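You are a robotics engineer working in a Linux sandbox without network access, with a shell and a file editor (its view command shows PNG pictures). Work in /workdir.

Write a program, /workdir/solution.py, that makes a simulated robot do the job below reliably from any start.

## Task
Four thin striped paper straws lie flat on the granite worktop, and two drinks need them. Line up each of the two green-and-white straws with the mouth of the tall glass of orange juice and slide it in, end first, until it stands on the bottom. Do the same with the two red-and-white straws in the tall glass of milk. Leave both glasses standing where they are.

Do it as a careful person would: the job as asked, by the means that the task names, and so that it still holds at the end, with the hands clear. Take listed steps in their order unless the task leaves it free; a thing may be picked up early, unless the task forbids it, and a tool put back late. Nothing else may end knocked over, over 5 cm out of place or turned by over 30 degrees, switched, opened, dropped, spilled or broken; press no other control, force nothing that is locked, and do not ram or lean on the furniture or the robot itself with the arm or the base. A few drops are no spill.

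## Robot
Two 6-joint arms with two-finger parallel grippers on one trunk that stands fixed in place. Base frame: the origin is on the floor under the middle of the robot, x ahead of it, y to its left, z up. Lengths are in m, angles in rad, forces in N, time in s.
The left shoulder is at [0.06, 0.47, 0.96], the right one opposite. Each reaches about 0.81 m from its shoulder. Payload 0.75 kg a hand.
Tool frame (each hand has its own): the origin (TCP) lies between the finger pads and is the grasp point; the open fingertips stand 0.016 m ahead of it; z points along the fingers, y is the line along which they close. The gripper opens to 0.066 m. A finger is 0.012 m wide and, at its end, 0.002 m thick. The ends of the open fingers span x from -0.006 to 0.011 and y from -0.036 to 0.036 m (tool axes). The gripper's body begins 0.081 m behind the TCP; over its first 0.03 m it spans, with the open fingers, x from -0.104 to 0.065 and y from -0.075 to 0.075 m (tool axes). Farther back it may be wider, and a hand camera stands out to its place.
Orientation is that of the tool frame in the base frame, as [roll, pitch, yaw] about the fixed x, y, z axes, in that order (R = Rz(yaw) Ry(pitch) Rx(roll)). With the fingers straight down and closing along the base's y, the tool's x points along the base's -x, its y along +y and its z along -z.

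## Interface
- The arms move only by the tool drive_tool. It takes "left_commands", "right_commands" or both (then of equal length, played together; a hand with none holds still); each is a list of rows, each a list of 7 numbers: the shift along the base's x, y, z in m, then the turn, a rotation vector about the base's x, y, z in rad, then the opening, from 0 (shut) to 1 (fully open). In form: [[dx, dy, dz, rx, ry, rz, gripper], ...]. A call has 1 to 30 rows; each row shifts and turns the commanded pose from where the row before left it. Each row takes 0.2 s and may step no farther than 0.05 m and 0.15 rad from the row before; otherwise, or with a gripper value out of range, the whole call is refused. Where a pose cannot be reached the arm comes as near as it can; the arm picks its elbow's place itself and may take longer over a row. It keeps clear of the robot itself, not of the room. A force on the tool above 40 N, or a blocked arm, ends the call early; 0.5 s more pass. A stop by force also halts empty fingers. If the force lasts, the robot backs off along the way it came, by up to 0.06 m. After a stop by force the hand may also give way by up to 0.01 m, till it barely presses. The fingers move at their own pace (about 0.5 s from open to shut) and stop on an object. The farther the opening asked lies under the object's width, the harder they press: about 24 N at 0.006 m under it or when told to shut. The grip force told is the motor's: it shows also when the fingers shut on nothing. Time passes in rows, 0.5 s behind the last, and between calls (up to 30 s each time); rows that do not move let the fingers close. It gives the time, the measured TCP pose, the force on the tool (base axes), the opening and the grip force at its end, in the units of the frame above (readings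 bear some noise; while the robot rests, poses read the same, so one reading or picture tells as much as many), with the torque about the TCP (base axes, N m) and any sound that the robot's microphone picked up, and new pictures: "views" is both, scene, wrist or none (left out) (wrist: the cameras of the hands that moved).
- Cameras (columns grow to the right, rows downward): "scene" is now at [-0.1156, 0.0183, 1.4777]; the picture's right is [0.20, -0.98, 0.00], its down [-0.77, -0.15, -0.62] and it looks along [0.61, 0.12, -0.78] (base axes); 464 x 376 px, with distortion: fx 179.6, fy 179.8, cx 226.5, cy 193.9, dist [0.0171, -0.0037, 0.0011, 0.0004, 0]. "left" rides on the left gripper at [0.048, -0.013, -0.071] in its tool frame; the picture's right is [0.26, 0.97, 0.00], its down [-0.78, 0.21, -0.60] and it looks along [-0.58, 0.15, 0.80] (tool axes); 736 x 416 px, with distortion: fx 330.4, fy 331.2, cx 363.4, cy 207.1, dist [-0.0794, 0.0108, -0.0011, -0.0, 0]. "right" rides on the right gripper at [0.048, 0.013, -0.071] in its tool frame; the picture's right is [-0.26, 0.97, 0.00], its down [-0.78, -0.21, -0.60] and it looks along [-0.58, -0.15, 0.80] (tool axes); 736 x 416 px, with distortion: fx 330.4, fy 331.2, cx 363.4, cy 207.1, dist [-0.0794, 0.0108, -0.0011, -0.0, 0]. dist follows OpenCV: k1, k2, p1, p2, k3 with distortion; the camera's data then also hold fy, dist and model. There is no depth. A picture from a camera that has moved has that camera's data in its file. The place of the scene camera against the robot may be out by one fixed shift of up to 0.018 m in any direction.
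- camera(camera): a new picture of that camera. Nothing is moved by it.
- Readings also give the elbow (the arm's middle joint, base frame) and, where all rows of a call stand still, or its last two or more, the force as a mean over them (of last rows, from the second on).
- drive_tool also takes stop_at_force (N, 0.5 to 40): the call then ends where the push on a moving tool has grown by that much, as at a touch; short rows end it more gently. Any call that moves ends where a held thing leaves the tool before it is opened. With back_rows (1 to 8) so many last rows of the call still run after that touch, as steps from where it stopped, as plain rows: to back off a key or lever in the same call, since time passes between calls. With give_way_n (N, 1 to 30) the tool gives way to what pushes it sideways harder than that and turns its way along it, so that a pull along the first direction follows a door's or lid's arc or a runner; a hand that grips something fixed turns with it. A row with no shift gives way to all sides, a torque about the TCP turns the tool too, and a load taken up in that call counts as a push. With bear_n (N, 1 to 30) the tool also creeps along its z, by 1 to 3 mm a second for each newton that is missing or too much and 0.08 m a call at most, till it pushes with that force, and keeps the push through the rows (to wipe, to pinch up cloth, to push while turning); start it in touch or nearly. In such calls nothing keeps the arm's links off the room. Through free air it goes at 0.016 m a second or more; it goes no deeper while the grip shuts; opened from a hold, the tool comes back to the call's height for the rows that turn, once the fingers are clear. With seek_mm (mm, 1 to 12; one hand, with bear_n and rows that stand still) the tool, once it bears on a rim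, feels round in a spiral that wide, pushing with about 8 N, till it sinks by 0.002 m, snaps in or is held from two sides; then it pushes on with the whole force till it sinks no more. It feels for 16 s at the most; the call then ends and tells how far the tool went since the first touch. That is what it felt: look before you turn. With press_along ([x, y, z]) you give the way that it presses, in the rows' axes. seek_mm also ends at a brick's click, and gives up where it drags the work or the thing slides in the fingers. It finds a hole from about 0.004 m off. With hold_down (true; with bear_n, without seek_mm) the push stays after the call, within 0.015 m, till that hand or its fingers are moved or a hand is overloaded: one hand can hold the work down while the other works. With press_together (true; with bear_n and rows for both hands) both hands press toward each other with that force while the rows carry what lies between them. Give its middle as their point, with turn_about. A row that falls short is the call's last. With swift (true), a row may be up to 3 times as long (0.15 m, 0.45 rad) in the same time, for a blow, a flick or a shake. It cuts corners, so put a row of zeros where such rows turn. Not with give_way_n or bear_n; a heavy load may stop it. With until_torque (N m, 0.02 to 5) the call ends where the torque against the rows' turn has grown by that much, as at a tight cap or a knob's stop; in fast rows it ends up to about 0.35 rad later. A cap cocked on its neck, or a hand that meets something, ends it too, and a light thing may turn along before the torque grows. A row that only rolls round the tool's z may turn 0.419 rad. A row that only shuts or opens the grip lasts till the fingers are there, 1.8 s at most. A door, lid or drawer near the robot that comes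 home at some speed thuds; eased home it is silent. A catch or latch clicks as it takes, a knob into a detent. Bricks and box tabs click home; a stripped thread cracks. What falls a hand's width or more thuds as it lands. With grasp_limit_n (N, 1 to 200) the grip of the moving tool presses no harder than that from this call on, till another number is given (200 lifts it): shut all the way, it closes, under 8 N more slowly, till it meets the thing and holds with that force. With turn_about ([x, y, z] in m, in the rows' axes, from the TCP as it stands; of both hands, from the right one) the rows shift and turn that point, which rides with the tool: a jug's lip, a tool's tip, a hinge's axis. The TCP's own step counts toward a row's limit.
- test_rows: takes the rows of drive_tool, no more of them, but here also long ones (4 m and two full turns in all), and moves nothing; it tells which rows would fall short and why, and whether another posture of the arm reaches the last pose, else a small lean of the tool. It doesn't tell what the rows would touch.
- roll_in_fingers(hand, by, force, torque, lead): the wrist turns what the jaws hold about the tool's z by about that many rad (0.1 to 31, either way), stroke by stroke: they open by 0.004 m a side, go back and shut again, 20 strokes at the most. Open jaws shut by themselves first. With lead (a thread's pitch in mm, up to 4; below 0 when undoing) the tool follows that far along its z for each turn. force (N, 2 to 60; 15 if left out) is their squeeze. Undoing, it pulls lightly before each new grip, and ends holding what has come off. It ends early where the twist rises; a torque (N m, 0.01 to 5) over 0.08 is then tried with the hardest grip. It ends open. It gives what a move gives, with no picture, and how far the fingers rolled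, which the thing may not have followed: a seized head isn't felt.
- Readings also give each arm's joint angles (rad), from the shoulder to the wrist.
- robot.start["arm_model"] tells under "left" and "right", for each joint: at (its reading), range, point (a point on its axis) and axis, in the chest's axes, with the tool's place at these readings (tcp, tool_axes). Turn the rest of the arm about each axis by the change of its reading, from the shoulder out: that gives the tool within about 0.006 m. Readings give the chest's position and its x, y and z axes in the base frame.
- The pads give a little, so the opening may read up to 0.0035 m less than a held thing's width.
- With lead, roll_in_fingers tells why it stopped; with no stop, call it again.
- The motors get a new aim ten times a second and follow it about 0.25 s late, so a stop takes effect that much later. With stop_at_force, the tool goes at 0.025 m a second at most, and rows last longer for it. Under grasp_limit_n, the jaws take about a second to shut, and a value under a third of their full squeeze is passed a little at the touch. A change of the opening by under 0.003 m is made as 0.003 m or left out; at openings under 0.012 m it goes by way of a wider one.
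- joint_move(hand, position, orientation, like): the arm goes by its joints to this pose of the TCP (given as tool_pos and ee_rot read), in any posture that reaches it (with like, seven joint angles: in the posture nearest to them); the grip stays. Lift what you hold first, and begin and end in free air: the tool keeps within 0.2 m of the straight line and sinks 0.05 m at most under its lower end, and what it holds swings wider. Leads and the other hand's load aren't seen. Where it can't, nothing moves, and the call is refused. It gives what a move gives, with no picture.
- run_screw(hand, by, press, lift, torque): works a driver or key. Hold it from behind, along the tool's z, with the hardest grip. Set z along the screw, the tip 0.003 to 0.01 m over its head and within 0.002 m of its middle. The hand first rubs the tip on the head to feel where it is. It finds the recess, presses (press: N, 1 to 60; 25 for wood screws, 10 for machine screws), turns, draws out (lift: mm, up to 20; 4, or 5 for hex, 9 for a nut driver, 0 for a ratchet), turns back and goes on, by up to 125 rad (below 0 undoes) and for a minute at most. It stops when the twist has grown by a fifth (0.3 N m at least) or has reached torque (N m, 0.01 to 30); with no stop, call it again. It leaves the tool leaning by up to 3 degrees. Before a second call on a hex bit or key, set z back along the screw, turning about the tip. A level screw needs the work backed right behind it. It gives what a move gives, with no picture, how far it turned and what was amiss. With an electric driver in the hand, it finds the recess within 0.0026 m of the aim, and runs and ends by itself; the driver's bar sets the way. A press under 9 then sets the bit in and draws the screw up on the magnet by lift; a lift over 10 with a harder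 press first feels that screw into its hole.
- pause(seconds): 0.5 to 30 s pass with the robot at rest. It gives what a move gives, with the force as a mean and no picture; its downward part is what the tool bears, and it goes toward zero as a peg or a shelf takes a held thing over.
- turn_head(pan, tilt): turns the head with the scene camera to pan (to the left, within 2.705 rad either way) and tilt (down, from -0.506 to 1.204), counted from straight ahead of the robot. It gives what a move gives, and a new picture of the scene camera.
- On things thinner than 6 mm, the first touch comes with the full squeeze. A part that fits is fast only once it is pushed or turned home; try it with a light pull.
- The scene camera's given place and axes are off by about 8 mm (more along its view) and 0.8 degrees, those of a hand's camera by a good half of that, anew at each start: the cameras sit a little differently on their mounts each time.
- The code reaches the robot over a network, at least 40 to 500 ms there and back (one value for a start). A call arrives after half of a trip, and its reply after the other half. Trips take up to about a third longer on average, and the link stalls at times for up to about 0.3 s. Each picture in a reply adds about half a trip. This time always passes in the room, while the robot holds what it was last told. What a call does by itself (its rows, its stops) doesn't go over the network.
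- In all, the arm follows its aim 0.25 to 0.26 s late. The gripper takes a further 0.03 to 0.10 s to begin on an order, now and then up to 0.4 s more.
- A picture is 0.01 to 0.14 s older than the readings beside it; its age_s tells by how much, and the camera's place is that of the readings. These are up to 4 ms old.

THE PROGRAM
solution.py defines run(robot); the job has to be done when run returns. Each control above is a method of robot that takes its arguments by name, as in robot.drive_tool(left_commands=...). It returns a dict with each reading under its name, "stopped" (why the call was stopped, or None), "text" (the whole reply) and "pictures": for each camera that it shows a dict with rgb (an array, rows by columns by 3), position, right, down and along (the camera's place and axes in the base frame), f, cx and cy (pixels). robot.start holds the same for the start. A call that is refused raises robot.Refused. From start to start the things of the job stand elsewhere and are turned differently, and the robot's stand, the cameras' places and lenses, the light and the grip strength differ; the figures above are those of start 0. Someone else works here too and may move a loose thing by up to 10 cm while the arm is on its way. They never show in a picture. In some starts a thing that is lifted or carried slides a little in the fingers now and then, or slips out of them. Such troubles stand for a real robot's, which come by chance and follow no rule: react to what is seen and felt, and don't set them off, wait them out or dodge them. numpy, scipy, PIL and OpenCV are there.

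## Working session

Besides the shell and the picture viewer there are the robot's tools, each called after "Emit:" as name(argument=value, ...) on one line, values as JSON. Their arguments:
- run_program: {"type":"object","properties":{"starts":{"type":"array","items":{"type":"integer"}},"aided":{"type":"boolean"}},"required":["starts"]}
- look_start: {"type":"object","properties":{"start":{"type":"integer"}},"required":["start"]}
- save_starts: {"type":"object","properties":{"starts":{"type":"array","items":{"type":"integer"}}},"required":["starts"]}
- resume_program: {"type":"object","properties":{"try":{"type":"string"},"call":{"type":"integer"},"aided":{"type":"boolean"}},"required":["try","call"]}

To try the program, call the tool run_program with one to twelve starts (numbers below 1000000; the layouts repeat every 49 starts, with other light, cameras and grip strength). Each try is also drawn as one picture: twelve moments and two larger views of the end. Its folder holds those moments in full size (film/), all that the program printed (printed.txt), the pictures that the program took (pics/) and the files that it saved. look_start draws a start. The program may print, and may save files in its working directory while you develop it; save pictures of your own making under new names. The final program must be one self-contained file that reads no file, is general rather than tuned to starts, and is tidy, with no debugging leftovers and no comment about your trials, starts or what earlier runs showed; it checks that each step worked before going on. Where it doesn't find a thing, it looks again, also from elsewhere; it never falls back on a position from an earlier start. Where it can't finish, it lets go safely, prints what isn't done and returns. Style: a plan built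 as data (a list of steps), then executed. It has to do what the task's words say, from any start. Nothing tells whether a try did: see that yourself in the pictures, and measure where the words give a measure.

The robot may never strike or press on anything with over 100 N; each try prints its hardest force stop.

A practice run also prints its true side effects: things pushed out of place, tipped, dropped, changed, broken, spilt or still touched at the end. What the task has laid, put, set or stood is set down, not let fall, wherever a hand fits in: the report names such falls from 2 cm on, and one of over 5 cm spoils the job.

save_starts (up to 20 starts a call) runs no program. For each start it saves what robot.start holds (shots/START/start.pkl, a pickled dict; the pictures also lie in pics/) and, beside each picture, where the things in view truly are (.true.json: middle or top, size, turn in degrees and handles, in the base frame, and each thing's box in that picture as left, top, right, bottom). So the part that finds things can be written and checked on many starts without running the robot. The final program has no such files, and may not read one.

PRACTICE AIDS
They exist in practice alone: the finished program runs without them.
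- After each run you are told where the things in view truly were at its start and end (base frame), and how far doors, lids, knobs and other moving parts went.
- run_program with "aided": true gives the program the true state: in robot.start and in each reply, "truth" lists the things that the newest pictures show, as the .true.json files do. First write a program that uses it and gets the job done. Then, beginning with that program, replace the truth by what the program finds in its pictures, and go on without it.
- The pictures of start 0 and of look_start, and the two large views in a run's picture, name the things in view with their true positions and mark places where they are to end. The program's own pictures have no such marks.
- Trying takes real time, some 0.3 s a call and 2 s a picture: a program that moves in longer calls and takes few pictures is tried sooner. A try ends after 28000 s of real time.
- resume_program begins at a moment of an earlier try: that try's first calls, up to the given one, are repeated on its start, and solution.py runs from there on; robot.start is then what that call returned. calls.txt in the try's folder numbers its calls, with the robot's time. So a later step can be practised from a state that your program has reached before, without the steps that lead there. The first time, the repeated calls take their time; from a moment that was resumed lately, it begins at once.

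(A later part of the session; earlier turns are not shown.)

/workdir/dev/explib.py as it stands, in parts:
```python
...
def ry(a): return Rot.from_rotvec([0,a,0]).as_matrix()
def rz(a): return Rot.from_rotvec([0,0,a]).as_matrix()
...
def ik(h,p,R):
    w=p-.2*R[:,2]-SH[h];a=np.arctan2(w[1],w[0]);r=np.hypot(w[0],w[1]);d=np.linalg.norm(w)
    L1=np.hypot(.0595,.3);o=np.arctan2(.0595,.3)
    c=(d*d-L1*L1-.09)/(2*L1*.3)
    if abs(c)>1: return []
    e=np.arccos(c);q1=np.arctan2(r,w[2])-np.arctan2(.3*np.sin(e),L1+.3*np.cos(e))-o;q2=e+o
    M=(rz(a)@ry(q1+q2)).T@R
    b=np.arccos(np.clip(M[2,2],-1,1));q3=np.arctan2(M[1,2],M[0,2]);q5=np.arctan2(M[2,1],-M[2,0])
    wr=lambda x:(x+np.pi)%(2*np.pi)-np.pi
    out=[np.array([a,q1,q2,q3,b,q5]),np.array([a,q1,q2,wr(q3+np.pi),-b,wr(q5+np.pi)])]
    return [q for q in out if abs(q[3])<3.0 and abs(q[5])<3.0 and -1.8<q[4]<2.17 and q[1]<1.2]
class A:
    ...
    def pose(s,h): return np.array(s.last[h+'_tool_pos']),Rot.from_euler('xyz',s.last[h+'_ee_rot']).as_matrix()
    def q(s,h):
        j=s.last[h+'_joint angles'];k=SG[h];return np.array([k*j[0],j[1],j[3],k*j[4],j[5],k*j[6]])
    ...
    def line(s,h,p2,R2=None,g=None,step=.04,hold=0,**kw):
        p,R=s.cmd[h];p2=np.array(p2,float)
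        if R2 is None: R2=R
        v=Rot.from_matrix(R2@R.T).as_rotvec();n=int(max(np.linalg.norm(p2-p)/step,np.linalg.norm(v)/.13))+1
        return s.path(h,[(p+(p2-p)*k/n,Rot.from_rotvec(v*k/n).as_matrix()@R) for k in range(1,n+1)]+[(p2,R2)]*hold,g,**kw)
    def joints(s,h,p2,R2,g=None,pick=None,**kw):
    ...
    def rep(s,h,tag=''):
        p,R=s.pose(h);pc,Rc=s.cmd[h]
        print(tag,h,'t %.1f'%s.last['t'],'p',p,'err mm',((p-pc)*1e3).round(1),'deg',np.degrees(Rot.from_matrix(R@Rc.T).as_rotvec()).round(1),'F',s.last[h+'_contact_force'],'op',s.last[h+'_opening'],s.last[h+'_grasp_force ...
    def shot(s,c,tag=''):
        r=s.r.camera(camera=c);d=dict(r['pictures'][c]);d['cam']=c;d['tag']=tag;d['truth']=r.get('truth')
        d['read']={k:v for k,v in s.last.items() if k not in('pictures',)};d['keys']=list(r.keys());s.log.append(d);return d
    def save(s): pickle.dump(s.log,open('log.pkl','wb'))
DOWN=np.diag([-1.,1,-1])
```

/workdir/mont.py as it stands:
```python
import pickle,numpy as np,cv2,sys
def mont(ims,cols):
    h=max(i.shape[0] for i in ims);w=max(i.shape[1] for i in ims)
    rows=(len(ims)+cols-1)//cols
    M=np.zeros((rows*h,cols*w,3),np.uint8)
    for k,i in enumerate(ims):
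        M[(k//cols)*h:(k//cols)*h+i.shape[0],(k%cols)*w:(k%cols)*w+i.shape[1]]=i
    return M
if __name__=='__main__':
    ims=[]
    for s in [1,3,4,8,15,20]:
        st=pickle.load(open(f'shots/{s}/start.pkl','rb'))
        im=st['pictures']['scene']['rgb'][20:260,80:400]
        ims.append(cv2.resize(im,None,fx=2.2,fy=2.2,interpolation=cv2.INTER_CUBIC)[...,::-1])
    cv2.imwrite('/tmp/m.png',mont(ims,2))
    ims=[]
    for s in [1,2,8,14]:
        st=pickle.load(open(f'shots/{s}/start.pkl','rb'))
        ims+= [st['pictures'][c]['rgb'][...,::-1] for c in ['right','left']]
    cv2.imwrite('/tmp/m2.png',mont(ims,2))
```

Emit:
run_program(starts=[0], aided=true)

```text
start 0: the program ran to its end; ended at 74 s after 62 calls; force stops 0; side effects: none; picture: runs/005_start0/film.png
truly, at the start (base frame, m): paper straw middle [0.55, 0.25, 0.903], turned -90.0 degrees; glass top [0.612, 0.198, 0.914], turned 153.0 degrees; paper straw middle [0.458, 0.277, 0.903], turned 126.0 degrees; paper straw middle [0.355, -0.049, 0.903], turned -107.0 degrees; glass top [0.446, -0.035, 0.914], turned 24.0 degrees; paper straw middle [0.604, -0.235, 0.903], turned -162.0 degrees; tall glass middle [0.446, -0.035, 0.975], turned 24.0 degrees; tall glass middle [0.612, 0.198, 0.975], turned 153.0 degrees; top island storage unit drawer middle [0.552, -0.12, 0.78], slid to 0.0 (shut 0.0, open 0.475)
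truly, at the end (base frame, m): paper straw middle [0.55, 0.25, 0.903], turned -90.0 degrees; glass top [0.612, 0.198, 0.914], turned 153.0 degrees; paper straw middle [0.458, 0.277, 0.903], turned 126.0 degrees; paper straw middle [0.355, -0.049, 0.903], turned -107.0 degrees; glass top [0.446, -0.035, 0.914], turned 24.0 degrees; paper straw middle [0.604, -0.235, 0.903], turned -162.0 degrees; dial middle [0.66, -0.33, 0.948], turned to 0.0 degrees (shut 0.0, open 355.0); tall glass middle [0.446, -0.035, 0.975], turned 24.0 degrees; kitchen timer middle [0.66, -0.33, 0.917], turned -80.0 degrees; kitchen scale middle [0.87, -0.28, 0.909], turned -94.0 degrees
truly, parts that move: top island storage unit drawer slides from 0 (shut) to 475 (open) mm: 0 at the start, 0 to 0 on the way, 0 at the end; dial turns from 0 (shut) to 355 (open) degrees: 0 at the start, 0 to 0 on the way, 0 at the end; kitchen scale tare button slides from 0 (shut) to 2 (open) mm: -0 at the start, -0 to -0 on the way, -0 at the end
, -10.7] op 0.066 0.1 None
  q want [0.4636 0.143  1.0469 0.     1.9517 0.4636] got [0.461 0.173 1.037 0.01  1.958 0.464]
 right t 48.2 p [ 0.4044 -0.2969  1.1517] err mm [ 4.4  3.1 -8.3] deg [-0.2  1.5  0. ] F [1.1, 2.1, -7.5] op 0.066 0.1 None
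  q want [ 0.6682  0.1796  1.0462  0.0064  1.7159 -0.0302] got [ 0.649  0.18   1.033  0.03   1.742 -0.035]
 right t 50.4 p [ 0.3993 -0.2048  1.1534] err mm [-0.7 -4.8  3.4] deg [ 0.5  1.3 -0.3] F [-11.5, -10.0, -8.6] op 0.066 0.0 None
  q want [ 0.3709  0.0981  1.3482  0.      1.6953 -1.1291] got [ 0.363  0.147  1.302  0.017  1.74  -1.129]
 right t 52.8 p [ 0.4241 -0.3274  1.0848] err mm [ 4.1  2.6 -5.2] deg [-0.   2.9 -0.3] F [18.0, 7.7, 5.8] op 0.066 0.1 None
  q want [ 0.4412  0.201   1.0018  0.      1.9388 -2.1588] got [ 0.438  0.23   0.942 -0.003  1.998 -2.155]
 right t 55.6 p [ 0.4197 -0.3021  1.1549] err mm [-0.3 -2.1  4.9] deg [-1.   1.6 -0.5] F [-17.9, -10.0, -15.4] op 0.066 0.2 None
  q want [ 0.5182 -0.0202  1.2372 -0.0106  1.3246 -2.7824] got [ 0.52   0.037  1.175 -0.028  1.391 -2.768]
 right t 58.2 p [ 0.4565 -0.249   1.192 ] err mm [ 6.5  1.  -8. ] deg [-2.1  2.7 -1. ] F [16.3, 8.4, 13.0] op 0.066 0.1 None
  q want [ 0.6404  0.1492  1.0941 -0.0377  0.999  -2.7545] got [ 0.642  0.178  1.028 -0.052  1.082 -2.745]
 right t 59.9 p [ 0.5002 -0.1527  1.2203] err mm [ 0.2 -2.7  0.3] deg [-1.9  1.9 -0.8] F [-13.7, -10.9, -11.8] op 0.066 0.0 None
 right t 62.1 p [ 0.501  -0.1503  1.2218] err mm [ 1.  -0.3  1.8] deg [-1.5  1.3 -0.6] F [-5.0, -3.2, -1.2] op 0.006 0.2 None
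  q want [ 0.3855  0.0587  1.5315 -1.5496 -0.7146 -1.5979] got [ 0.503  0.138  1.321 -0.443  0.033 -2.564]
 right t 65.4 p [ 0.5846 -0.1849  1.299 ] err mm [ 84.6 -34.9  49. ] deg [  8.8   2.2 -34.6] F [13.7, 12.6, 3.3] op 0.006 0.0 None
  q want [ 0.4859  0.2515  1.2713 -1.6572 -0.5162 -1.4704] got [ 0.579  0.375  0.937 -0.887  0.236 -2.157]
 right t 67.3 p [ 0.6249 -0.1441  1.3141] err mm [ 74.9 -44.1  64.1] deg [  9.7   0.2 -34.2] F [-12.4, -14.1, -4.5] op 0.006 0.1 None
  q want [ 0.2353 -0.0167  2.1531 -1.1428 -0.9905 -2.2642] got [ 0.494  0.166  1.513 -3.044  0.124  0.007]
 right t 69.7 p [ 0.5951 -0.1846  1.2166] err mm [145.1  35.4 116.6] deg [  4.9   3.7 -35.3] F [18.4, 9.5, 4.7] op 0.006 0.0 None
  q want [-0.1853 -0.5187  1.566   0.      2.0942 -0.1853] got [ 0.489  0.164  1.408 -2.957  0.01  -0.086]
 right t 73.8 p [ 0.5965 -0.1853  1.2479] err mm [376.5 314.7  47.9] deg [ 112.9   34.  -114.7] F [10.1, 4.3, -1.9] op 0.0658 0.1 None
```

```bash
cd /workdir; ls runs/005_start0 runs/005_start0/pics | head -20; head -36 runs/005_start0/printed.txt | cut -c1-170; sed -n 28,36p runs/005_start0/calls.txt | cut -c1-400; python3 - <<'E'
import pickle,cv2,numpy as np
from mont import mont
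L=pickle.load(open('runs/005_start0/log.pkl','rb'))
print([(i,d['cam'],d['tag']) for i,d in enumerate(L)])
ims=[L[i]['rgb'][...,::-1] for i in [3,5,7,8,9,10]]
cv2.imwrite('/tmp/m.png',mont(ims,2))
print(L[11]['read']['text'])
E
```

```text
runs/005_start0:
calls.txt
film
film.png
log.pkl
pics
printed.txt
solution.py

runs/005_start0/pics:
000_left.json
000_left.png
000_right.json
000_right.png
000_scene.json
000_scene.png
006_scene.json
006_scene.png
007_scene.json
007_scene.png
 left t 1.0 p [0.3029 0.1837 1.1513] err mm [-1.1  1.2  0.9] deg [-0.3 -0.3  0. ] F [-10.5, 12.2, -13.8] op 0.066 0.0 None
  q want [ 0.1853 -0.5187  1.566   0.      2.0942  0.1853] got [ 0.204 -0.497  1.534 -0.016  2.107  0.197]
 left t 4.1 p [0.2246 0.5012 1.2046] err mm [4.6 1.2 4.6] deg [-0.8  0.  -0.1] F [8.5, 0.8, 9.9] op 0.066 0.1 None
 right t 5.2 p [ 0.2764 -0.087   1.1522] err mm [-0.3 -1.   2.5] deg [ 0.6 -0.4 -0. ] F [-10.8, -21.5, -17.6] op 0.066 0.2 None
  q want [-0.1853 -0.5187  1.566   0.      2.0942 -0.1853] got [-0.208 -0.487  1.52   0.017  2.115 -0.197]
 right t 9.2 p [ 0.2256 -0.5018  1.2066] err mm [ 5.6 -1.8  6.6] deg [ 0.9  0.2 -0.2] F [9.4, -0.8, 10.4] op 0.066 0.1 None
  q want [-0.6163 -0.1406  1.3194  0.      1.9628 -0.6163] got [-0.604 -0.15   1.323 -0.009  1.97  -0.607]
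 left t 13.0 p [0.2977 0.3039 1.1823] err mm [-2.3  3.9  2.3] deg [-0.3  0.3 -0. ] F [-8.6, 6.5, -10.6] op 0.066 0.1 None
  q want [-0.9273  0.1937  1.0476  0.      1.9003 -0.9273] got [-0.922  0.185  1.054 -0.003  1.908 -0.922]
 left t 15.0 p [0.2993 0.1538 1.1421] err mm [-0.7  3.8  2.1] deg [-0.   0.2  0. ] F [-10.0, 13.4, -11.7] op 0.066 0.2 None
  q want [-0.4636  0.143   1.0469  0.      1.9517 -0.4636] got [-0.463  0.176  1.038 -0.007  1.957 -0.464]
 left t 17.0 p [0.405  0.2961 1.1498] err mm [  5.   -3.9 -10.2] deg [ 0.4  1.6 -0. ] F [-0.9, -0.2, -8.7] op 0.066 0.2 None
  q want [-0.6682  0.1796  1.0462 -0.0064  1.7159  0.0302] got [-0.656  0.176  1.042 -0.019  1.73   0.033]
 left t 19.2 p [0.3992 0.2035 1.1528] err mm [-0.8  3.5  2.8] deg [-0.4  0.5  0.3] F [-7.1, 5.2, -4.0] op 0.066 0.2 None
  q want [-0.3709  0.0981  1.3482  0.      1.6953  1.1291] got [-0.367  0.138  1.321 -0.017  1.724  1.127]
 left t 21.6 p [0.4225 0.3267 1.0826] err mm [ 2.5 -3.3 -7.4] deg [-0.1  2.7  0.3] F [16.8, -6.7, 6.8] op 0.066 0.0 None
  q want [-0.4412  0.201   1.0018  0.      1.9388  2.1588] got [-0.436  0.225  0.963 -0.002  1.984  2.154]
 left t 24.4 p [0.4201 0.3019 1.1512] err mm [0.1 1.9 1.2] deg [0.7 1.7 0.6] F [-16.4, 8.9, -15.0] op 0.066 0.0 None
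  q want [-0.5182 -0.0202  1.2372  0.0106  1.3246  2.7824] got [-0.52   0.035  1.178  0.023  1.386  2.772]
 left t 27.0 p [0.4562 0.2482 1.1918] err mm [ 6.2 -1.8 -8.2] deg [1.8 2.7 0.7] F [14.9, -7.9, 12.8] op 0.066 0.1 None
  q want [-0.6404  0.1492  1.0941  0.0377  0.999   2.7545] got [-0.642  0.173  1.045  0.052  1.061  2.745]
 left t 28.8 p [0.5004 0.1516 1.219 ] err mm [ 0.4  1.6 -1. ] deg [1.5 1.5 0.6] F [-6.3, 5.4, -4.3] op 0.066 0.1 None
 left t 31.0 p [0.5013 0.1511 1.2198] err mm [ 1.3  1.1 -0.2] deg [1.4 1.2 0.6] F [1.0, 0.7, 3.6] op 0.006 0.2 None
  q want [-0.3855  0.0587  1.5315  1.5496 -0.7146  1.5979] got [-0.506  0.133  1.333  0.429  0.024  2.587]
 left t 34.4 p [0.5819 0.1822 1.2978] err mm [81.9 32.2 47.8] deg [-8.6  1.8 34.3] F [14.6, -13.6, 5.0] op 0.006 0.1 None
  q want [-0.4859  0.2515  1.2713  1.6572 -0.5162  1.4704] got [-0.506  0.131  1.326  0.389  0.024  2.627]
 left t 35.7 p [0.5816 0.1826 1.3012] err mm [31.6 82.6 51.2] deg [-8.9  1.2 28.4] F [-3.9, 6.1, -7.0] op 0.006 0.1 None
  q want [-0.2353 -0.0167  2.1531  1.1428 -0.9905  2.2642] got [-0.506  0.126  1.365  0.382  0.009  2.639]
 left t 37.3 p [0.5808 0.1822 1.2889] err mm [130.8 -37.8 188.9] deg [-8.   2.1 33.9] F [13.9, -13.0, 5.7] op 0.006 0.0 None
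  q want [ 0.1853 -0.5187  1.566   0.      2.0942  0.1853] got [-0.648  0.499  0.213  0.482  0.913  2.506]
 left t 42.1 p [0.5654 0.1801 1.4226] err mm [ 345.4 -319.9  222.6] deg [ 120.2  -37.3 -125.4] F [2.8, 0.8, -2.9] op 0.0656 0.0 None
  q want [ 0.6163 -0.1406  1.3194  0.      1.9628  0.6163] got [ 0.604 -0.15   1.307  0.012  1.983  0.606]
 right t 44.2 p [ 0.2968 -0.304   1.1866] err mm [-3.2 -4.   6.6] deg [0.6 0.2 0.1] F [-9.1, -6.9, -11.3] op 0.066 0.1 None
  q want [0.9273 0.1937 1.0476 0.     1.9003 0.9273] got [0.923 0.18  1.051 0.005 1.909 0.922]
 right t 46.2 p [ 0.2978 -0.1538  1.1446] err mm [-2.2 -3.8  4.6] deg [0.2 0.2 0.2] F [-9.4, -14.8, -10.7] op 0.066 0.1 None
  q want [0.4636 0.143  1.0469 0.     1.9517 0.4636] got [0.461 0.173 1.037 0.01  1.958 0.464]
28 35.9 s camera
29 37.3 s drive_tool
30 37.5 s camera
31 37.8 s camera
32 39.7 s drive_tool
33 40.9 s drive_tool
34 42.1 s drive_tool
35 44.2 s drive_tool
36 44.4 s camera
[(0, 'scene', 'clear'), (1, 'left', 'open'), (2, 'left', 'open'), (3, 'left', 'open'), (4, 'left', 'open'), (5, 'left', 'open'), (6, 'left', 'open'), (7, 'left', 'open'), (8, 'left', 'open'), (9, 'left', 'shut'), (10, 'left', 'shut'), (11, 'left', 'shut'), (12, 'left', 'shut'), (13, 'scene', 'side'), (14, 'right', 'open'), (15, 'right', 'open'), (16, 'right', 'open'), (17, 'right', 'open'), (18, 'right', 'open'), (19, 'right', 'open'), (20, 'right', 'open'), (21, 'right', 'open'), (22, 'right', 'shut'), (23, 'right', 'shut'), (24, 'right', 'shut'), (25, 'right', 'shut'), (26, 'scene', 'side')]
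t: 35.7
left_tool_pos: [0.5816, 0.1826, 1.3012]
left_ee_rot: [0.96, -1.415, 1.679]
left_contact_force: [-3.9, 6.1, -7.0]
left_wrist_torque: [-0.03, -0.23, -0.08]
left_opening: 0.006
left_grasp_force: 0.1
left_joint angles: [0.506, 0.131, 0.0, 1.326, -0.389, 0.024, -2.627]
left_elbow: [0.146, 0.4221, 1.2501]
left hand out of reach, approached as far as the arm can: row 1 (row 1: the arm can't take that pose from this posture; short by 0.032 m and 0.052 rad)
right_tool_pos: [0.2224, -0.5016, 1.2059]
right_ee_rot: [3.121, -0.003, 3.14]
right_contact_force: [3.6, -0.8, 2.1]
right_wrist_torque: [-0.05, -0.05, -0.05]
right_opening: 0.066
right_grasp_force: 0.1
right_joint angles: [-0.216, -0.497, 0.0, 1.531, 0.023, 2.117, -0.202]
right_elbow: [-0.0291, -0.4511, 1.2519]
left joints allow a turn about the tool's z of: [1.047, -6.283]
chest position: [-0.0, 0.0001, 0.9598]
chest axes: [[1.0, 0.0, 0.0], [0.0, 1.0, 0.0], [0.0, 0.0, 1.0]]
head pan, tilt: [0.0, 0.621]
```

View /tmp/m.png

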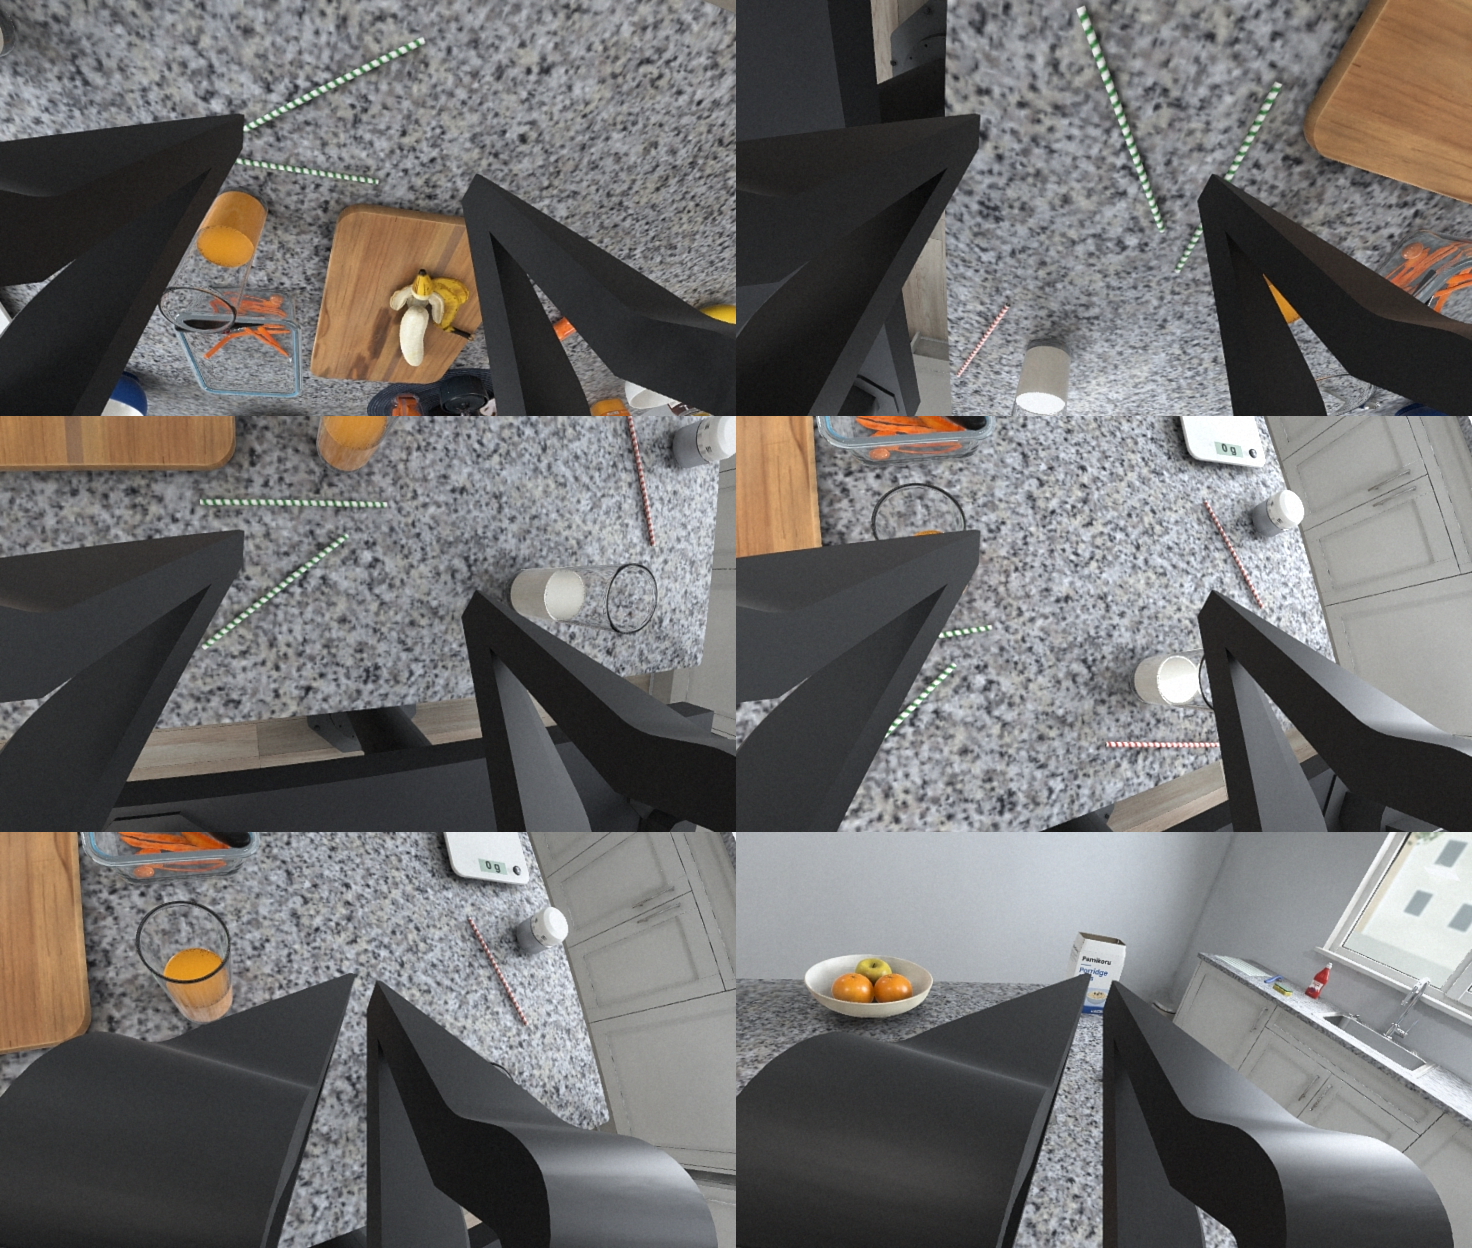

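```bash
cd /workdir; cat > dev/slam0.py <<'E'
import numpy as np,cv2,pickle,time,sys
from scipy.spatial.transform import Rotation as Rot
from scipy.optimize import least_squares
np.set_printoptions(precision=4,suppress=True,linewidth=160)
TOP=.9; CELL=.001; X0,Y0,NX,NY=.15,-.65,800,1400
class View:
    def __init__(s,pic):
        s.rgb=pic['rgb'];s.p0=np.array(pic['position'],float)
        s.R0=Rot.from_matrix(np.array([pic['right'],pic['down'],pic['along']]).T).as_matrix()
        s.p,s.R=s.p0.copy(),s.R0.copy()
        s.K=np.array([[pic['f'],0,pic['cx']],[0,pic.get('fy',pic['f']),pic['cy']],[0,0,1]]);s.dist=np.array(pic['dist'],float)
        g=np.log(cv2.cvtColor(s.rgb,cv2.COLOR_RGB2GRAY).astype(np.float32)+12)
        s.g=g
        hp=cv2.GaussianBlur(g,(0,0),1.0)-cv2.GaussianBlur(g,(0,0),4)
        e=cv2.medianBlur(np.clip(np.abs(hp)*1000,0,255).astype(np.uint8),15)
        br=cv2.medianBlur(s.rgb.max(2),11)
        m=(e>12)&(br>0.45*np.percentile(br,85))
        s.mask=cv2.erode(m.astype(np.uint8),np.ones((7,7),np.uint8),borderValue=0)
    def project(s,P):
        c=(P-s.p)@s.R;z=np.maximum(c[...,2],1e-4);x=c[...,0]/z;y=c[...,1]/z
        r=np.minimum(x*x+y*y,4);k1,k2,p1,p2,_=s.dist;k=1+r*(k1+k2*r)
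        return np.stack([s.K[0,0]*(x*k+2*p1*x*y+p2*(r+2*x*x))+s.K[0,2],s.K[1,1]*(y*k+p1*(r+2*y*y)+2*p2*x*y)+s.K[1,2]],-1)
    def cam(s,P):
        c=(P-s.p)@s.R;return c/np.linalg.norm(c,axis=-1,keepdims=True)
    def ortho(s):
        gx,gy=np.meshgrid(X0+CELL*np.arange(NX),Y0+CELL*np.arange(NY),indexing='ij')
        P=np.stack([gx,gy,np.full_like(gx,TOP)],-1);uv=s.project(P).astype(np.float32)
        d=np.linalg.norm(P-s.p,axis=-1);res=d*d/(s.p[2]-TOP)/s.K[0,0]
        m=(cv2.remap(s.mask,uv,None,cv2.INTER_NEAREST)>0)&(res<.0035)
        o=cv2.remap(s.g,uv,None,cv2.INTER_CUBIC);w=m.astype(np.float32)
        nb=lambda t:cv2.GaussianBlur(o*w,(0,0),t)/(cv2.GaussianBlur(w,(0,0),t)+1e-6)
        s.o=(nb(1.2)-nb(7))*w;s.m=m;s.col=cv2.remap(s.rgb,uv,None,cv2.INTER_LINEAR)
def match(a,b,rad,half=16,step=24,thr=.55):
    out=[];full=cv2.erode(a.m.astype(np.uint8),np.ones((2*half-5,2*half-5),np.uint8))
    for i in range(half+rad,NX-half-rad,step):
        for j in range(half+rad,NY-half-rad,step):
            if not full[i,j] or not b.m[i,j]: continue
            c=cv2.matchTemplate(b.o[i-half-rad:i+half+rad+1,j-half-rad:j+half+rad+1],a.o[i-half:i+half+1,j-half:j+half+1],cv2.TM_CCOEFF_NORMED)
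            u,v=np.unravel_index(np.argmax(c),c.shape)
            if c[u,v]<thr or min(u,v)==0 or max(u,v)==2*rad: continue
            du=.5*(c[u-1,v]-c[u+1,v])/(c[u-1,v]-2*c[u,v]+c[u+1,v]-1e-9);dv=.5*(c[u,v-1]-c[u,v+1])/(c[u,v-1]-2*c[u,v]+c[u,v+1]-1e-9)
            out.append([i,j,i+u-rad+du,j+v-rad+dv])
    if len(out)<8: return None
    out=np.array(out);H,inl=cv2.findHomography(out[:,:2],out[:,2:],cv2.RANSAC,2.)
    if H is None or inl.sum()<8: return None
    out=out[inl.ravel()>0];W=lambda q:np.c_[X0+CELL*q[:,0],Y0+CELL*q[:,1],np.full(len(q),TOP)]
    return a.cam(W(out[:,:2])),b.cam(W(out[:,2:]))
def adjust(V,pairs,extra=None):
    def poses(x): return [(v.p0+x[6*i:6*i+3],Rot.from_rotvec(x[6*i+3:6*i+6]).as_matrix()@v.R0) for i,v in enumerate(V)]
    def hit(pr,r):
        d=r@pr[1].T;return (pr[0]+d*((TOP-pr[0][2])/d[:,2:]))[:,:2]
    def f(x):
        P=poses(x);res=[(x.reshape(-1,6)/[.01,.01,.01,.06,.06,.06]).ravel()]
        for i,j,ra,rb in pairs: res.append(((hit(P[i],ra)-hit(P[j],rb))/.0007*.35/(P[i][0][2]+P[j][0][2]-2*TOP)*2).ravel())
        return np.concatenate(res)
    x=np.concatenate([np.r_[v.p-v.p0,Rot.from_matrix(v.R@v.R0.T).as_rotvec()] for v in V])
    r=least_squares(f,x,loss='soft_l1',x_scale=.01,max_nfev=12)
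    for v,(p,R) in zip(V,poses(r.x)): v.p,v.R=p,R
    print('rms',np.sqrt(np.mean(r.fun[6*len(V):]**2))*.7,len(r.fun))
def solve(V):
    for rad in (55,8,4):
        for v in V: v.ortho()
        pairs=[]
        for i in range(len(V)):
            for j in range(i):
                m=match(V[i],V[j],rad)
                if m: pairs.append((i,j,m[0][::max(1,len(m[0])//25)],m[1][::max(1,len(m[0])//25)]))
        print(len(pairs),'pairs');adjust(V,pairs)
if __name__=='__main__':
    L=pickle.load(open(sys.argv[1],'rb'));idx=[1,2,3,4,5,6,7,8,9,14,15,16,17,18,19,20,21,22]
    V=[View(L[i]) for i in idx];t=time.time();solve(V);print(time.time()-t)
    for i,v in zip(idx,V):
        h=L[i]['cam'];Rt=Rot.from_euler('xyz',L[i]['read'][h+'_ee_rot']).as_matrix();pt=np.array(L[i]['read'][h+'_tool_pos'])
        dR=v.R@v.R0.T;w=Rot.from_matrix(dR).as_rotvec();tcp=v.p+dR@(pt-v.p0)
        print(i,h,'cam mm',((v.p-v.p0)*1e3).round(1),'tcp mm',((tcp-pt)*1e3).round(1),'deg base',np.degrees(w).round(1),'tool',np.degrees(Rt.T@w).round(1),np.round(L[i]['read'][h+'_joint angles'],1))
    pickle.dump([(i,v.p,v.R) for i,v in zip(idx,V)],open('/tmp/poses.pkl','wb'))
    acc=np.zeros((NX,NY,3));w=np.zeros((NX,NY))
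    for v in V: v.ortho();acc+=v.col*v.m[...,None];w+=v.m
    im=(acc/np.maximum(w,1)[...,None]).astype(np.uint8)[...,::-1].copy()
    for t in [(0.55,0.25,-90),(0.458,0.277,126),(0.355,-0.049,-107),(0.604,-0.235,-162)]:
        for sg in(-1,1):
            e=np.array(t[:2])+sg*.0985*np.array([np.cos(np.radians(t[2])),np.sin(np.radians(t[2]))]);cv2.circle(im,(int((e[1]-Y0)/CELL),int((e[0]-X0)/CELL)),3,(255,0,255),-1)
    cv2.imwrite('/tmp/m.png',im[::-1,::-1])
E
python3 dev/slam0.py runs/005_start0/log.pkl
```

```text
150 pairs
rms 2.6096938778482652 8674
148 pairs
rms 0.35929170960070295 8574
150 pairs
rms 0.329489636725896 8660
29.56109619140625
1 left cam mm [-3.1  5.8 -4.7] tcp mm [-0.2  4.2 -3. ] deg base [ 0.9 -1.7 -3.2] tool [-0.9 -1.7  3.2] [ 0.6 -0.2  0.   1.3  0.   2.   0.6]
2 left cam mm [-2.6  3.4 -5.8] tcp mm [ 0.8  1.  -3.9] deg base [ 0.4 -2.1 -3.4] tool [-0.4 -2.1  3.4] [0.9 0.2 0.  1.1 0.  1.9 0.9]
3 left cam mm [-2.7  6.  -4.7] tcp mm [-0.2  4.6 -3.3] deg base [ 1.1 -1.5 -3.3] tool [-1.2 -1.5  3.3] [0.5 0.2 0.  1.  0.  2.  0.5]
4 left cam mm [ 2.6  3.3 -4.3] tcp mm [ 2.9  1.7 -3.2] deg base [ 1.5 -2.  -3.3] tool [-1.7 -0.5  3.8] [ 0.7  0.2  0.   1.   0.   1.7 -0. ]
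5 left cam mm [ 2.8  1.6 -3.3] tcp mm [ 0.5  2.9 -4.5] deg base [ 1.6 -0.7 -3.8] tool [-0.8  1.8  3.8] [ 0.4  0.1  0.   1.3  0.   1.7 -1.1]
6 left cam mm [ 0.2 -4.4 -1.8] tcp mm [-0.8  0.4 -3.5] deg base [ 2.1 -0.8 -3.3] tool [1.5 1.8 3.2] [ 0.4  0.2  0.   1.   0.   2.  -2.2]
7 left cam mm [-2.1 -7.7  0.1] tcp mm [ 0.4 -1.2 -1.8] deg base [ 4.1 -2.3 -2.5] tool [2.6 1.  4.6] [ 0.5  0.   0.   1.2 -0.   1.4 -2.8]
8 left cam mm [-3.  -9.4  1.4] tcp mm [ 0.6 -3.4 -0.8] deg base [ 4.5 -3.3 -1.6] tool [2.2 1.  5.3] [ 0.6  0.2  0.   1.  -0.1  1.1 -2.7]
9 left cam mm [-3.5 -9.8  1.8] tcp mm [ 0.1 -3.9 -0.4] deg base [ 4.5 -3.3 -1.5] tool [2.2 1.  5.2] [ 0.6  0.2  0.   1.  -0.1  1.1 -2.7]
14 right cam mm [-6.3 -0.  -3.1] tcp mm [-5.4  0.8 -2.6] deg base [-0.8 -0.4  2.1] tool [ 0.8 -0.4 -2.1] [ 0.6 -0.2  0.   1.3  0.   2.   0.6]
15 right cam mm [-8.3  1.6 -3.6] tcp mm [-7.2  2.7 -3. ] deg base [-0.7 -0.5  2.1] tool [ 0.7 -0.5 -2.1] [0.9 0.2 0.  1.1 0.  1.9 0.9]
16 right cam mm [-6.2  1.3 -2.6] tcp mm [-5.5  1.9 -2.3] deg base [-0.9 -0.2  2.1] tool [ 1.  -0.2 -2.1] [0.5 0.2 0.  1.  0.  2.  0.5]
17 right cam mm [-4.1 -3.3 -4.2] tcp mm [-4.4 -2.7 -4.2] deg base [-1.3 -0.7  2.1] tool [ 1.1  0.3 -2.3] [ 0.6  0.2  0.   1.   0.   1.7 -0. ]
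18 right cam mm [ 3.5 -7.6 -1.7] tcp mm [ 2.4 -8.7 -2.7] deg base [-1.3 -0.7  2.4] tool [ 0.8  1.4 -2.3] [ 0.4  0.1  0.   1.3  0.   1.7 -1.1]
19 right cam mm [10.6 -2.7 -1. ] tcp mm [10.7 -5.2 -2.2] deg base [-1.  -1.1  2.1] tool [-0.3  1.5 -2.1] [ 0.4  0.2  0.   0.9 -0.   2.  -2.2]
20 right cam mm [11.6  4.2  4.1] tcp mm [13.1  1.9  3.3] deg base [-1.4 -1.6  1.8] tool [-0.5  1.  -2.6] [ 0.5  0.   0.   1.2 -0.   1.4 -2.8]
21 right cam mm [9.3 6.3 6.6] tcp mm [11.   4.4  5.8] deg base [-1.6 -1.9  1.5] tool [-0.2  0.8 -2.7] [ 0.6  0.2  0.   1.  -0.1  1.1 -2.7]
22 right cam mm [9.1 6.5 6.5] tcp mm [10.7  4.6  5.9] deg base [-1.5 -1.9  1.5] tool [-0.1  0.8 -2.7] [ 0.6  0.2  0.   1.  -0.1  1.1 -2.7]
```

View /tmp/m.png

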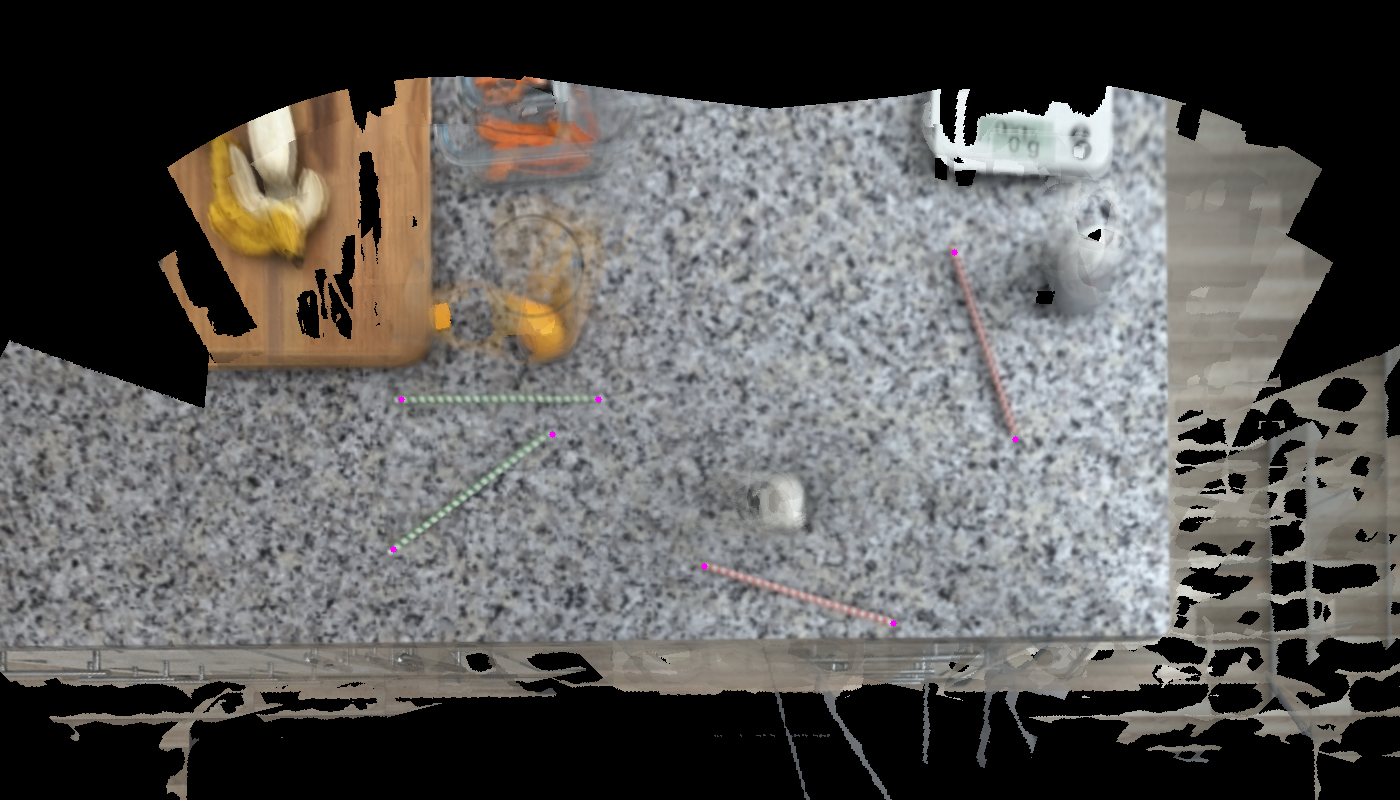

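```bash
cd /workdir; python3 - <<'E'
import re
s=open('dev/explib.py').read()
s=s.replace("and -1.8<q[4]<2.17","and 0<q[4]<2.17")
open('dev/explib.py','w').write(s)
E
cat dev/explib.py > solution.py; cat >> solution.py <<'E'
def run(robot):
    a=A(robot);h='left';o='right'
    a.joints(o,[.3,-.2,1.2],rz(.6)@ry(-.3)@DOWN)
    R=rz(np.radians(-54))@DOWN;g=np.array([.412,.340,.916])
    a.joints(h,g+[0,0,.14],R);a.rep(h);a.shot(h,'look')
    a.joints(o,[.36,.03,1.14],rz(1.3)@ry(-.45)@DOWN);a.rep(o)
    a.line(h,g+[0,0,.03],g=.45);a.rep(h);a.shot(h,'hover');a.shot(o,'hover')
    e=g+[0,0,.03]-a.pose(h)[0];a.line(h,a.cmd[h][0]+[e[0],e[1],0]);a.rep(h)
    a.line(h,a.cmd[h][0]+[0,0,-.015],step=.005);a.rep(h)
    for i in range(10):
        a.line(h,a.cmd[h][0]+[0,0,-.003],hold=2);a.rep(h,'z cmd %.4f'%a.cmd[h][0][2])
    a.shot(h,'down');a.shot(o,'down')
    a.line(h,a.cmd[h][0],g=0.,hold=6,grasp_limit_n=6);a.rep(h,'shut');a.shot(h,'shut')
    a.line(h,a.cmd[h][0]+[0,0,.05],step=.01);a.rep(h,'lift');a.shot(h,'lift');a.shot(o,'lift')
    a.line(h,[.412,.34,1.15]);a.rep(h)
    a.joints(o,[.4,-.05,1.2],rz(.85)@ry(-.35)@DOWN);a.rep(o)
    RI=rz(-.8)@ry(-1.57)@rz(np.pi)@DOWN;G=np.array([.612,.198,0])
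    a.joints(h,G+[0,0,1.26],RI);a.rep(h);a.shot(h,'above');a.shot(o,'above');a.shot('scene','above')
    a.line(h,G+[0,0,1.17],step=.02);a.rep(h);a.shot(o,'half')
    a.line(h,G+[0,0,1.10],step=.02);a.rep(h);a.shot(o,'in')
    a.line(h,G+[0,0,1.088],step=.004);a.rep(h);a.shot(o,'in2');a.shot(h,'in2')
    a.line(h,a.cmd[h][0],g=0.35,hold=4);a.rep(h,'open');a.shot(o,'open')
    a.line(h,a.cmd[h][0]-RI[:,2]*.07,step=.02);a.rep(h,'back');a.shot(o,'back');a.shot(h,'back')
    a.save()
E
python3 -c "
from solution import *
print(ik('right',np.array([.36,.03,1.14]),rz(1.3)@ry(-.45)@DOWN),ik('right',np.array([.4,-.05,1.2]),rz(.85)@ry(-.35)@DOWN),ik('right',np.array([.3,-.2,1.2]),rz(.6)@ry(-.3)@DOWN))
for z in (1.26,1.17,1.09): print(ik('left',np.array([.612,.198,z]),rz(-.8)@ry(-1.57)@rz(np.pi)@DOWN))
"
```

```text
[] [] [array([ 0.8911, -0.0896,  1.2235, -0.0859,  1.7191,  0.2661])]
[array([-0.3019,  0.255 ,  1.2328, -1.4179,  0.5045, -1.7446])]
[array([-0.3019,  0.2752,  1.5051, -1.9347,  0.5366, -1.1533])]
[array([-0.3019,  0.3609,  1.6562, -2.2408,  0.6554, -0.7852])]
```

Emit:
run_program(starts=[0], aided=true)

```text
start 0: the program crashed; ended at 5 s after 3 calls; force stops 0; side effects: none; picture: runs/006_start0/film.png
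truly, at the start (base frame, m): paper straw middle [0.55, 0.25, 0.903], turned -90.0 degrees; glass top [0.612, 0.198, 0.914], turned 153.0 degrees; paper straw middle [0.458, 0.277, 0.903], turned 126.0 degrees; paper straw middle [0.355, -0.049, 0.903], turned -107.0 degrees; glass top [0.446, -0.035, 0.914], turned 24.0 degrees; paper straw middle [0.604, -0.235, 0.903], turned -162.0 degrees; tall glass middle [0.446, -0.035, 0.975], turned 24.0 degrees; tall glass middle [0.612, 0.198, 0.975], turned 153.0 degrees; top island storage unit drawer middle [0.552, -0.12, 0.78], slid to 0.0 (shut 0.0, open 0.475)
truly, at the end (base frame, m): paper straw middle [0.55, 0.25, 0.903], turned -90.0 degrees; glass top [0.612, 0.198, 0.914], turned 153.0 degrees; paper straw middle [0.458, 0.277, 0.903], turned 126.0 degrees; paper straw middle [0.355, -0.049, 0.903], turned -107.0 degrees; glass top [0.446, -0.035, 0.914], turned 24.0 degrees; paper straw middle [0.604, -0.235, 0.903], turned -162.0 degrees; tall glass middle [0.612, 0.198, 0.975], turned 153.0 degrees; tall glass middle [0.446, -0.035, 0.975], turned 24.0 degrees; banana peel middle [0.732, 0.484, 0.936], turned -90.0 degrees; foot end of the peeled banana middle [0.738, 0.442, 0.942], turned 104.0 degrees; lower middle banana chunk middle [0.774, 0.45, 0.94], turned 104.0 degrees; chopping board middle [0.78, 0.437, 0.911], turned -90.0 degrees; upper middle banana chunk middle [0.811, 0.459, 0.938], turned 104.0 degrees; vegetable peeler middle [0.807, 0.16, 0.943], turned -150.0 degrees
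truly, parts that move: top island storage unit drawer slides from 0 (shut) to 475 (open) mm: 0 at the start, 0 to 0 on the way, 0 at the end
  q want [ 0.8911 -0.0896  1.2235 -0.0859  1.7191  0.2661] got [ 0.885 -0.058  1.19  -0.065  1.744  0.265]
  q want [-0.3538  0.0528  1.5195  0.      1.5693  0.5887] got [-0.347  0.08   1.506 -0.017  1.588  0.59 ]
 left t 4.1 p [0.4131 0.3384 1.0499] err mm [ 1.1 -1.6 -6.1] deg [-0.3  2.1  0.3] F [16.4, -5.7, 6.3] op 0.066 0.1 None
Traceback (most recent call last):
  File "solution.py", line 66, in run
    a.joints(o,[.36,.03,1.14],rz(1.3)@ry(-.45)@DOWN);a.rep(o)
    ~~~~~~~~^^^^^^^^^^^^^^^^^^^^^^^^^^^^^^^^^^^^^^^^
  File "solution.py", line 46, in joints
    q1=min(c,key=pick or (lambda q:np.abs(q-q0).sum()))
ValueError: min() iterable argument is empty
```

```bash
cd /workdir; python3 - <<'E'
s=open('solution.py').read()
s=s.replace("[.36,.03,1.14],rz(1.3)@ry(-.45)@DOWN","[.30,.07,1.12],rz(1.15)@ry(-.8)@rz(1.57)@DOWN").replace("[.4,-.05,1.2],rz(.85)@ry(-.35)@DOWN","[.42,-.02,1.22],rz(1.05)@ry(-1.05)@rz(1.57)@DOWN")
open('solution.py','w').write(s)
from solution import *
for p,R in [([.30,.07,1.12],rz(1.15)@ry(-.8)@rz(1.57)@DOWN),([.42,-.02,1.22],rz(1.05)@ry(-1.05)@rz(1.57)@DOWN)]:
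    print(ik('right',np.array(p),R),R[:,0],R[:,2],R@[-.58,-.15,.8])
E
```

```text
[array([ 1.1534,  0.3139,  1.1488, -0.0032,  0.8789, -1.5656])] [ 0.9125 -0.409  -0.0006] [ 0.293   0.6548 -0.6967] [-0.252   0.8564 -0.4494]
[array([ 0.8304,  0.1918,  1.1216,  0.2648,  0.8064, -1.8661])] [ 0.8672 -0.4979 -0.0007] [ 0.4316  0.7524 -0.4976] [-0.1205  0.9554 -0.2675]
```

```bash
cd /workdir; sed -i 's/rz(1.15)@ry(-.8)/rz(.9)@ry(-.9)/; s/rz(1.05)@ry(-1.05)/rz(.7)@ry(-1.1)/' solution.py; python3 - <<'E'
from solution import *
for p,R in [([.30,.07,1.12],rz(.9)@ry(-.9)@rz(1.57)@DOWN),([.42,-.02,1.22],rz(.7)@ry(-1.1)@rz(1.57)@DOWN)]:
    print(ik('right',np.array(p),R))
E
```

```text
[array([ 1.2415,  0.2843,  1.2429, -0.3819,  0.7808, -1.0747])]
[array([ 0.9823,  0.1727,  1.1783, -0.3758,  0.743 , -1.1564])]
```

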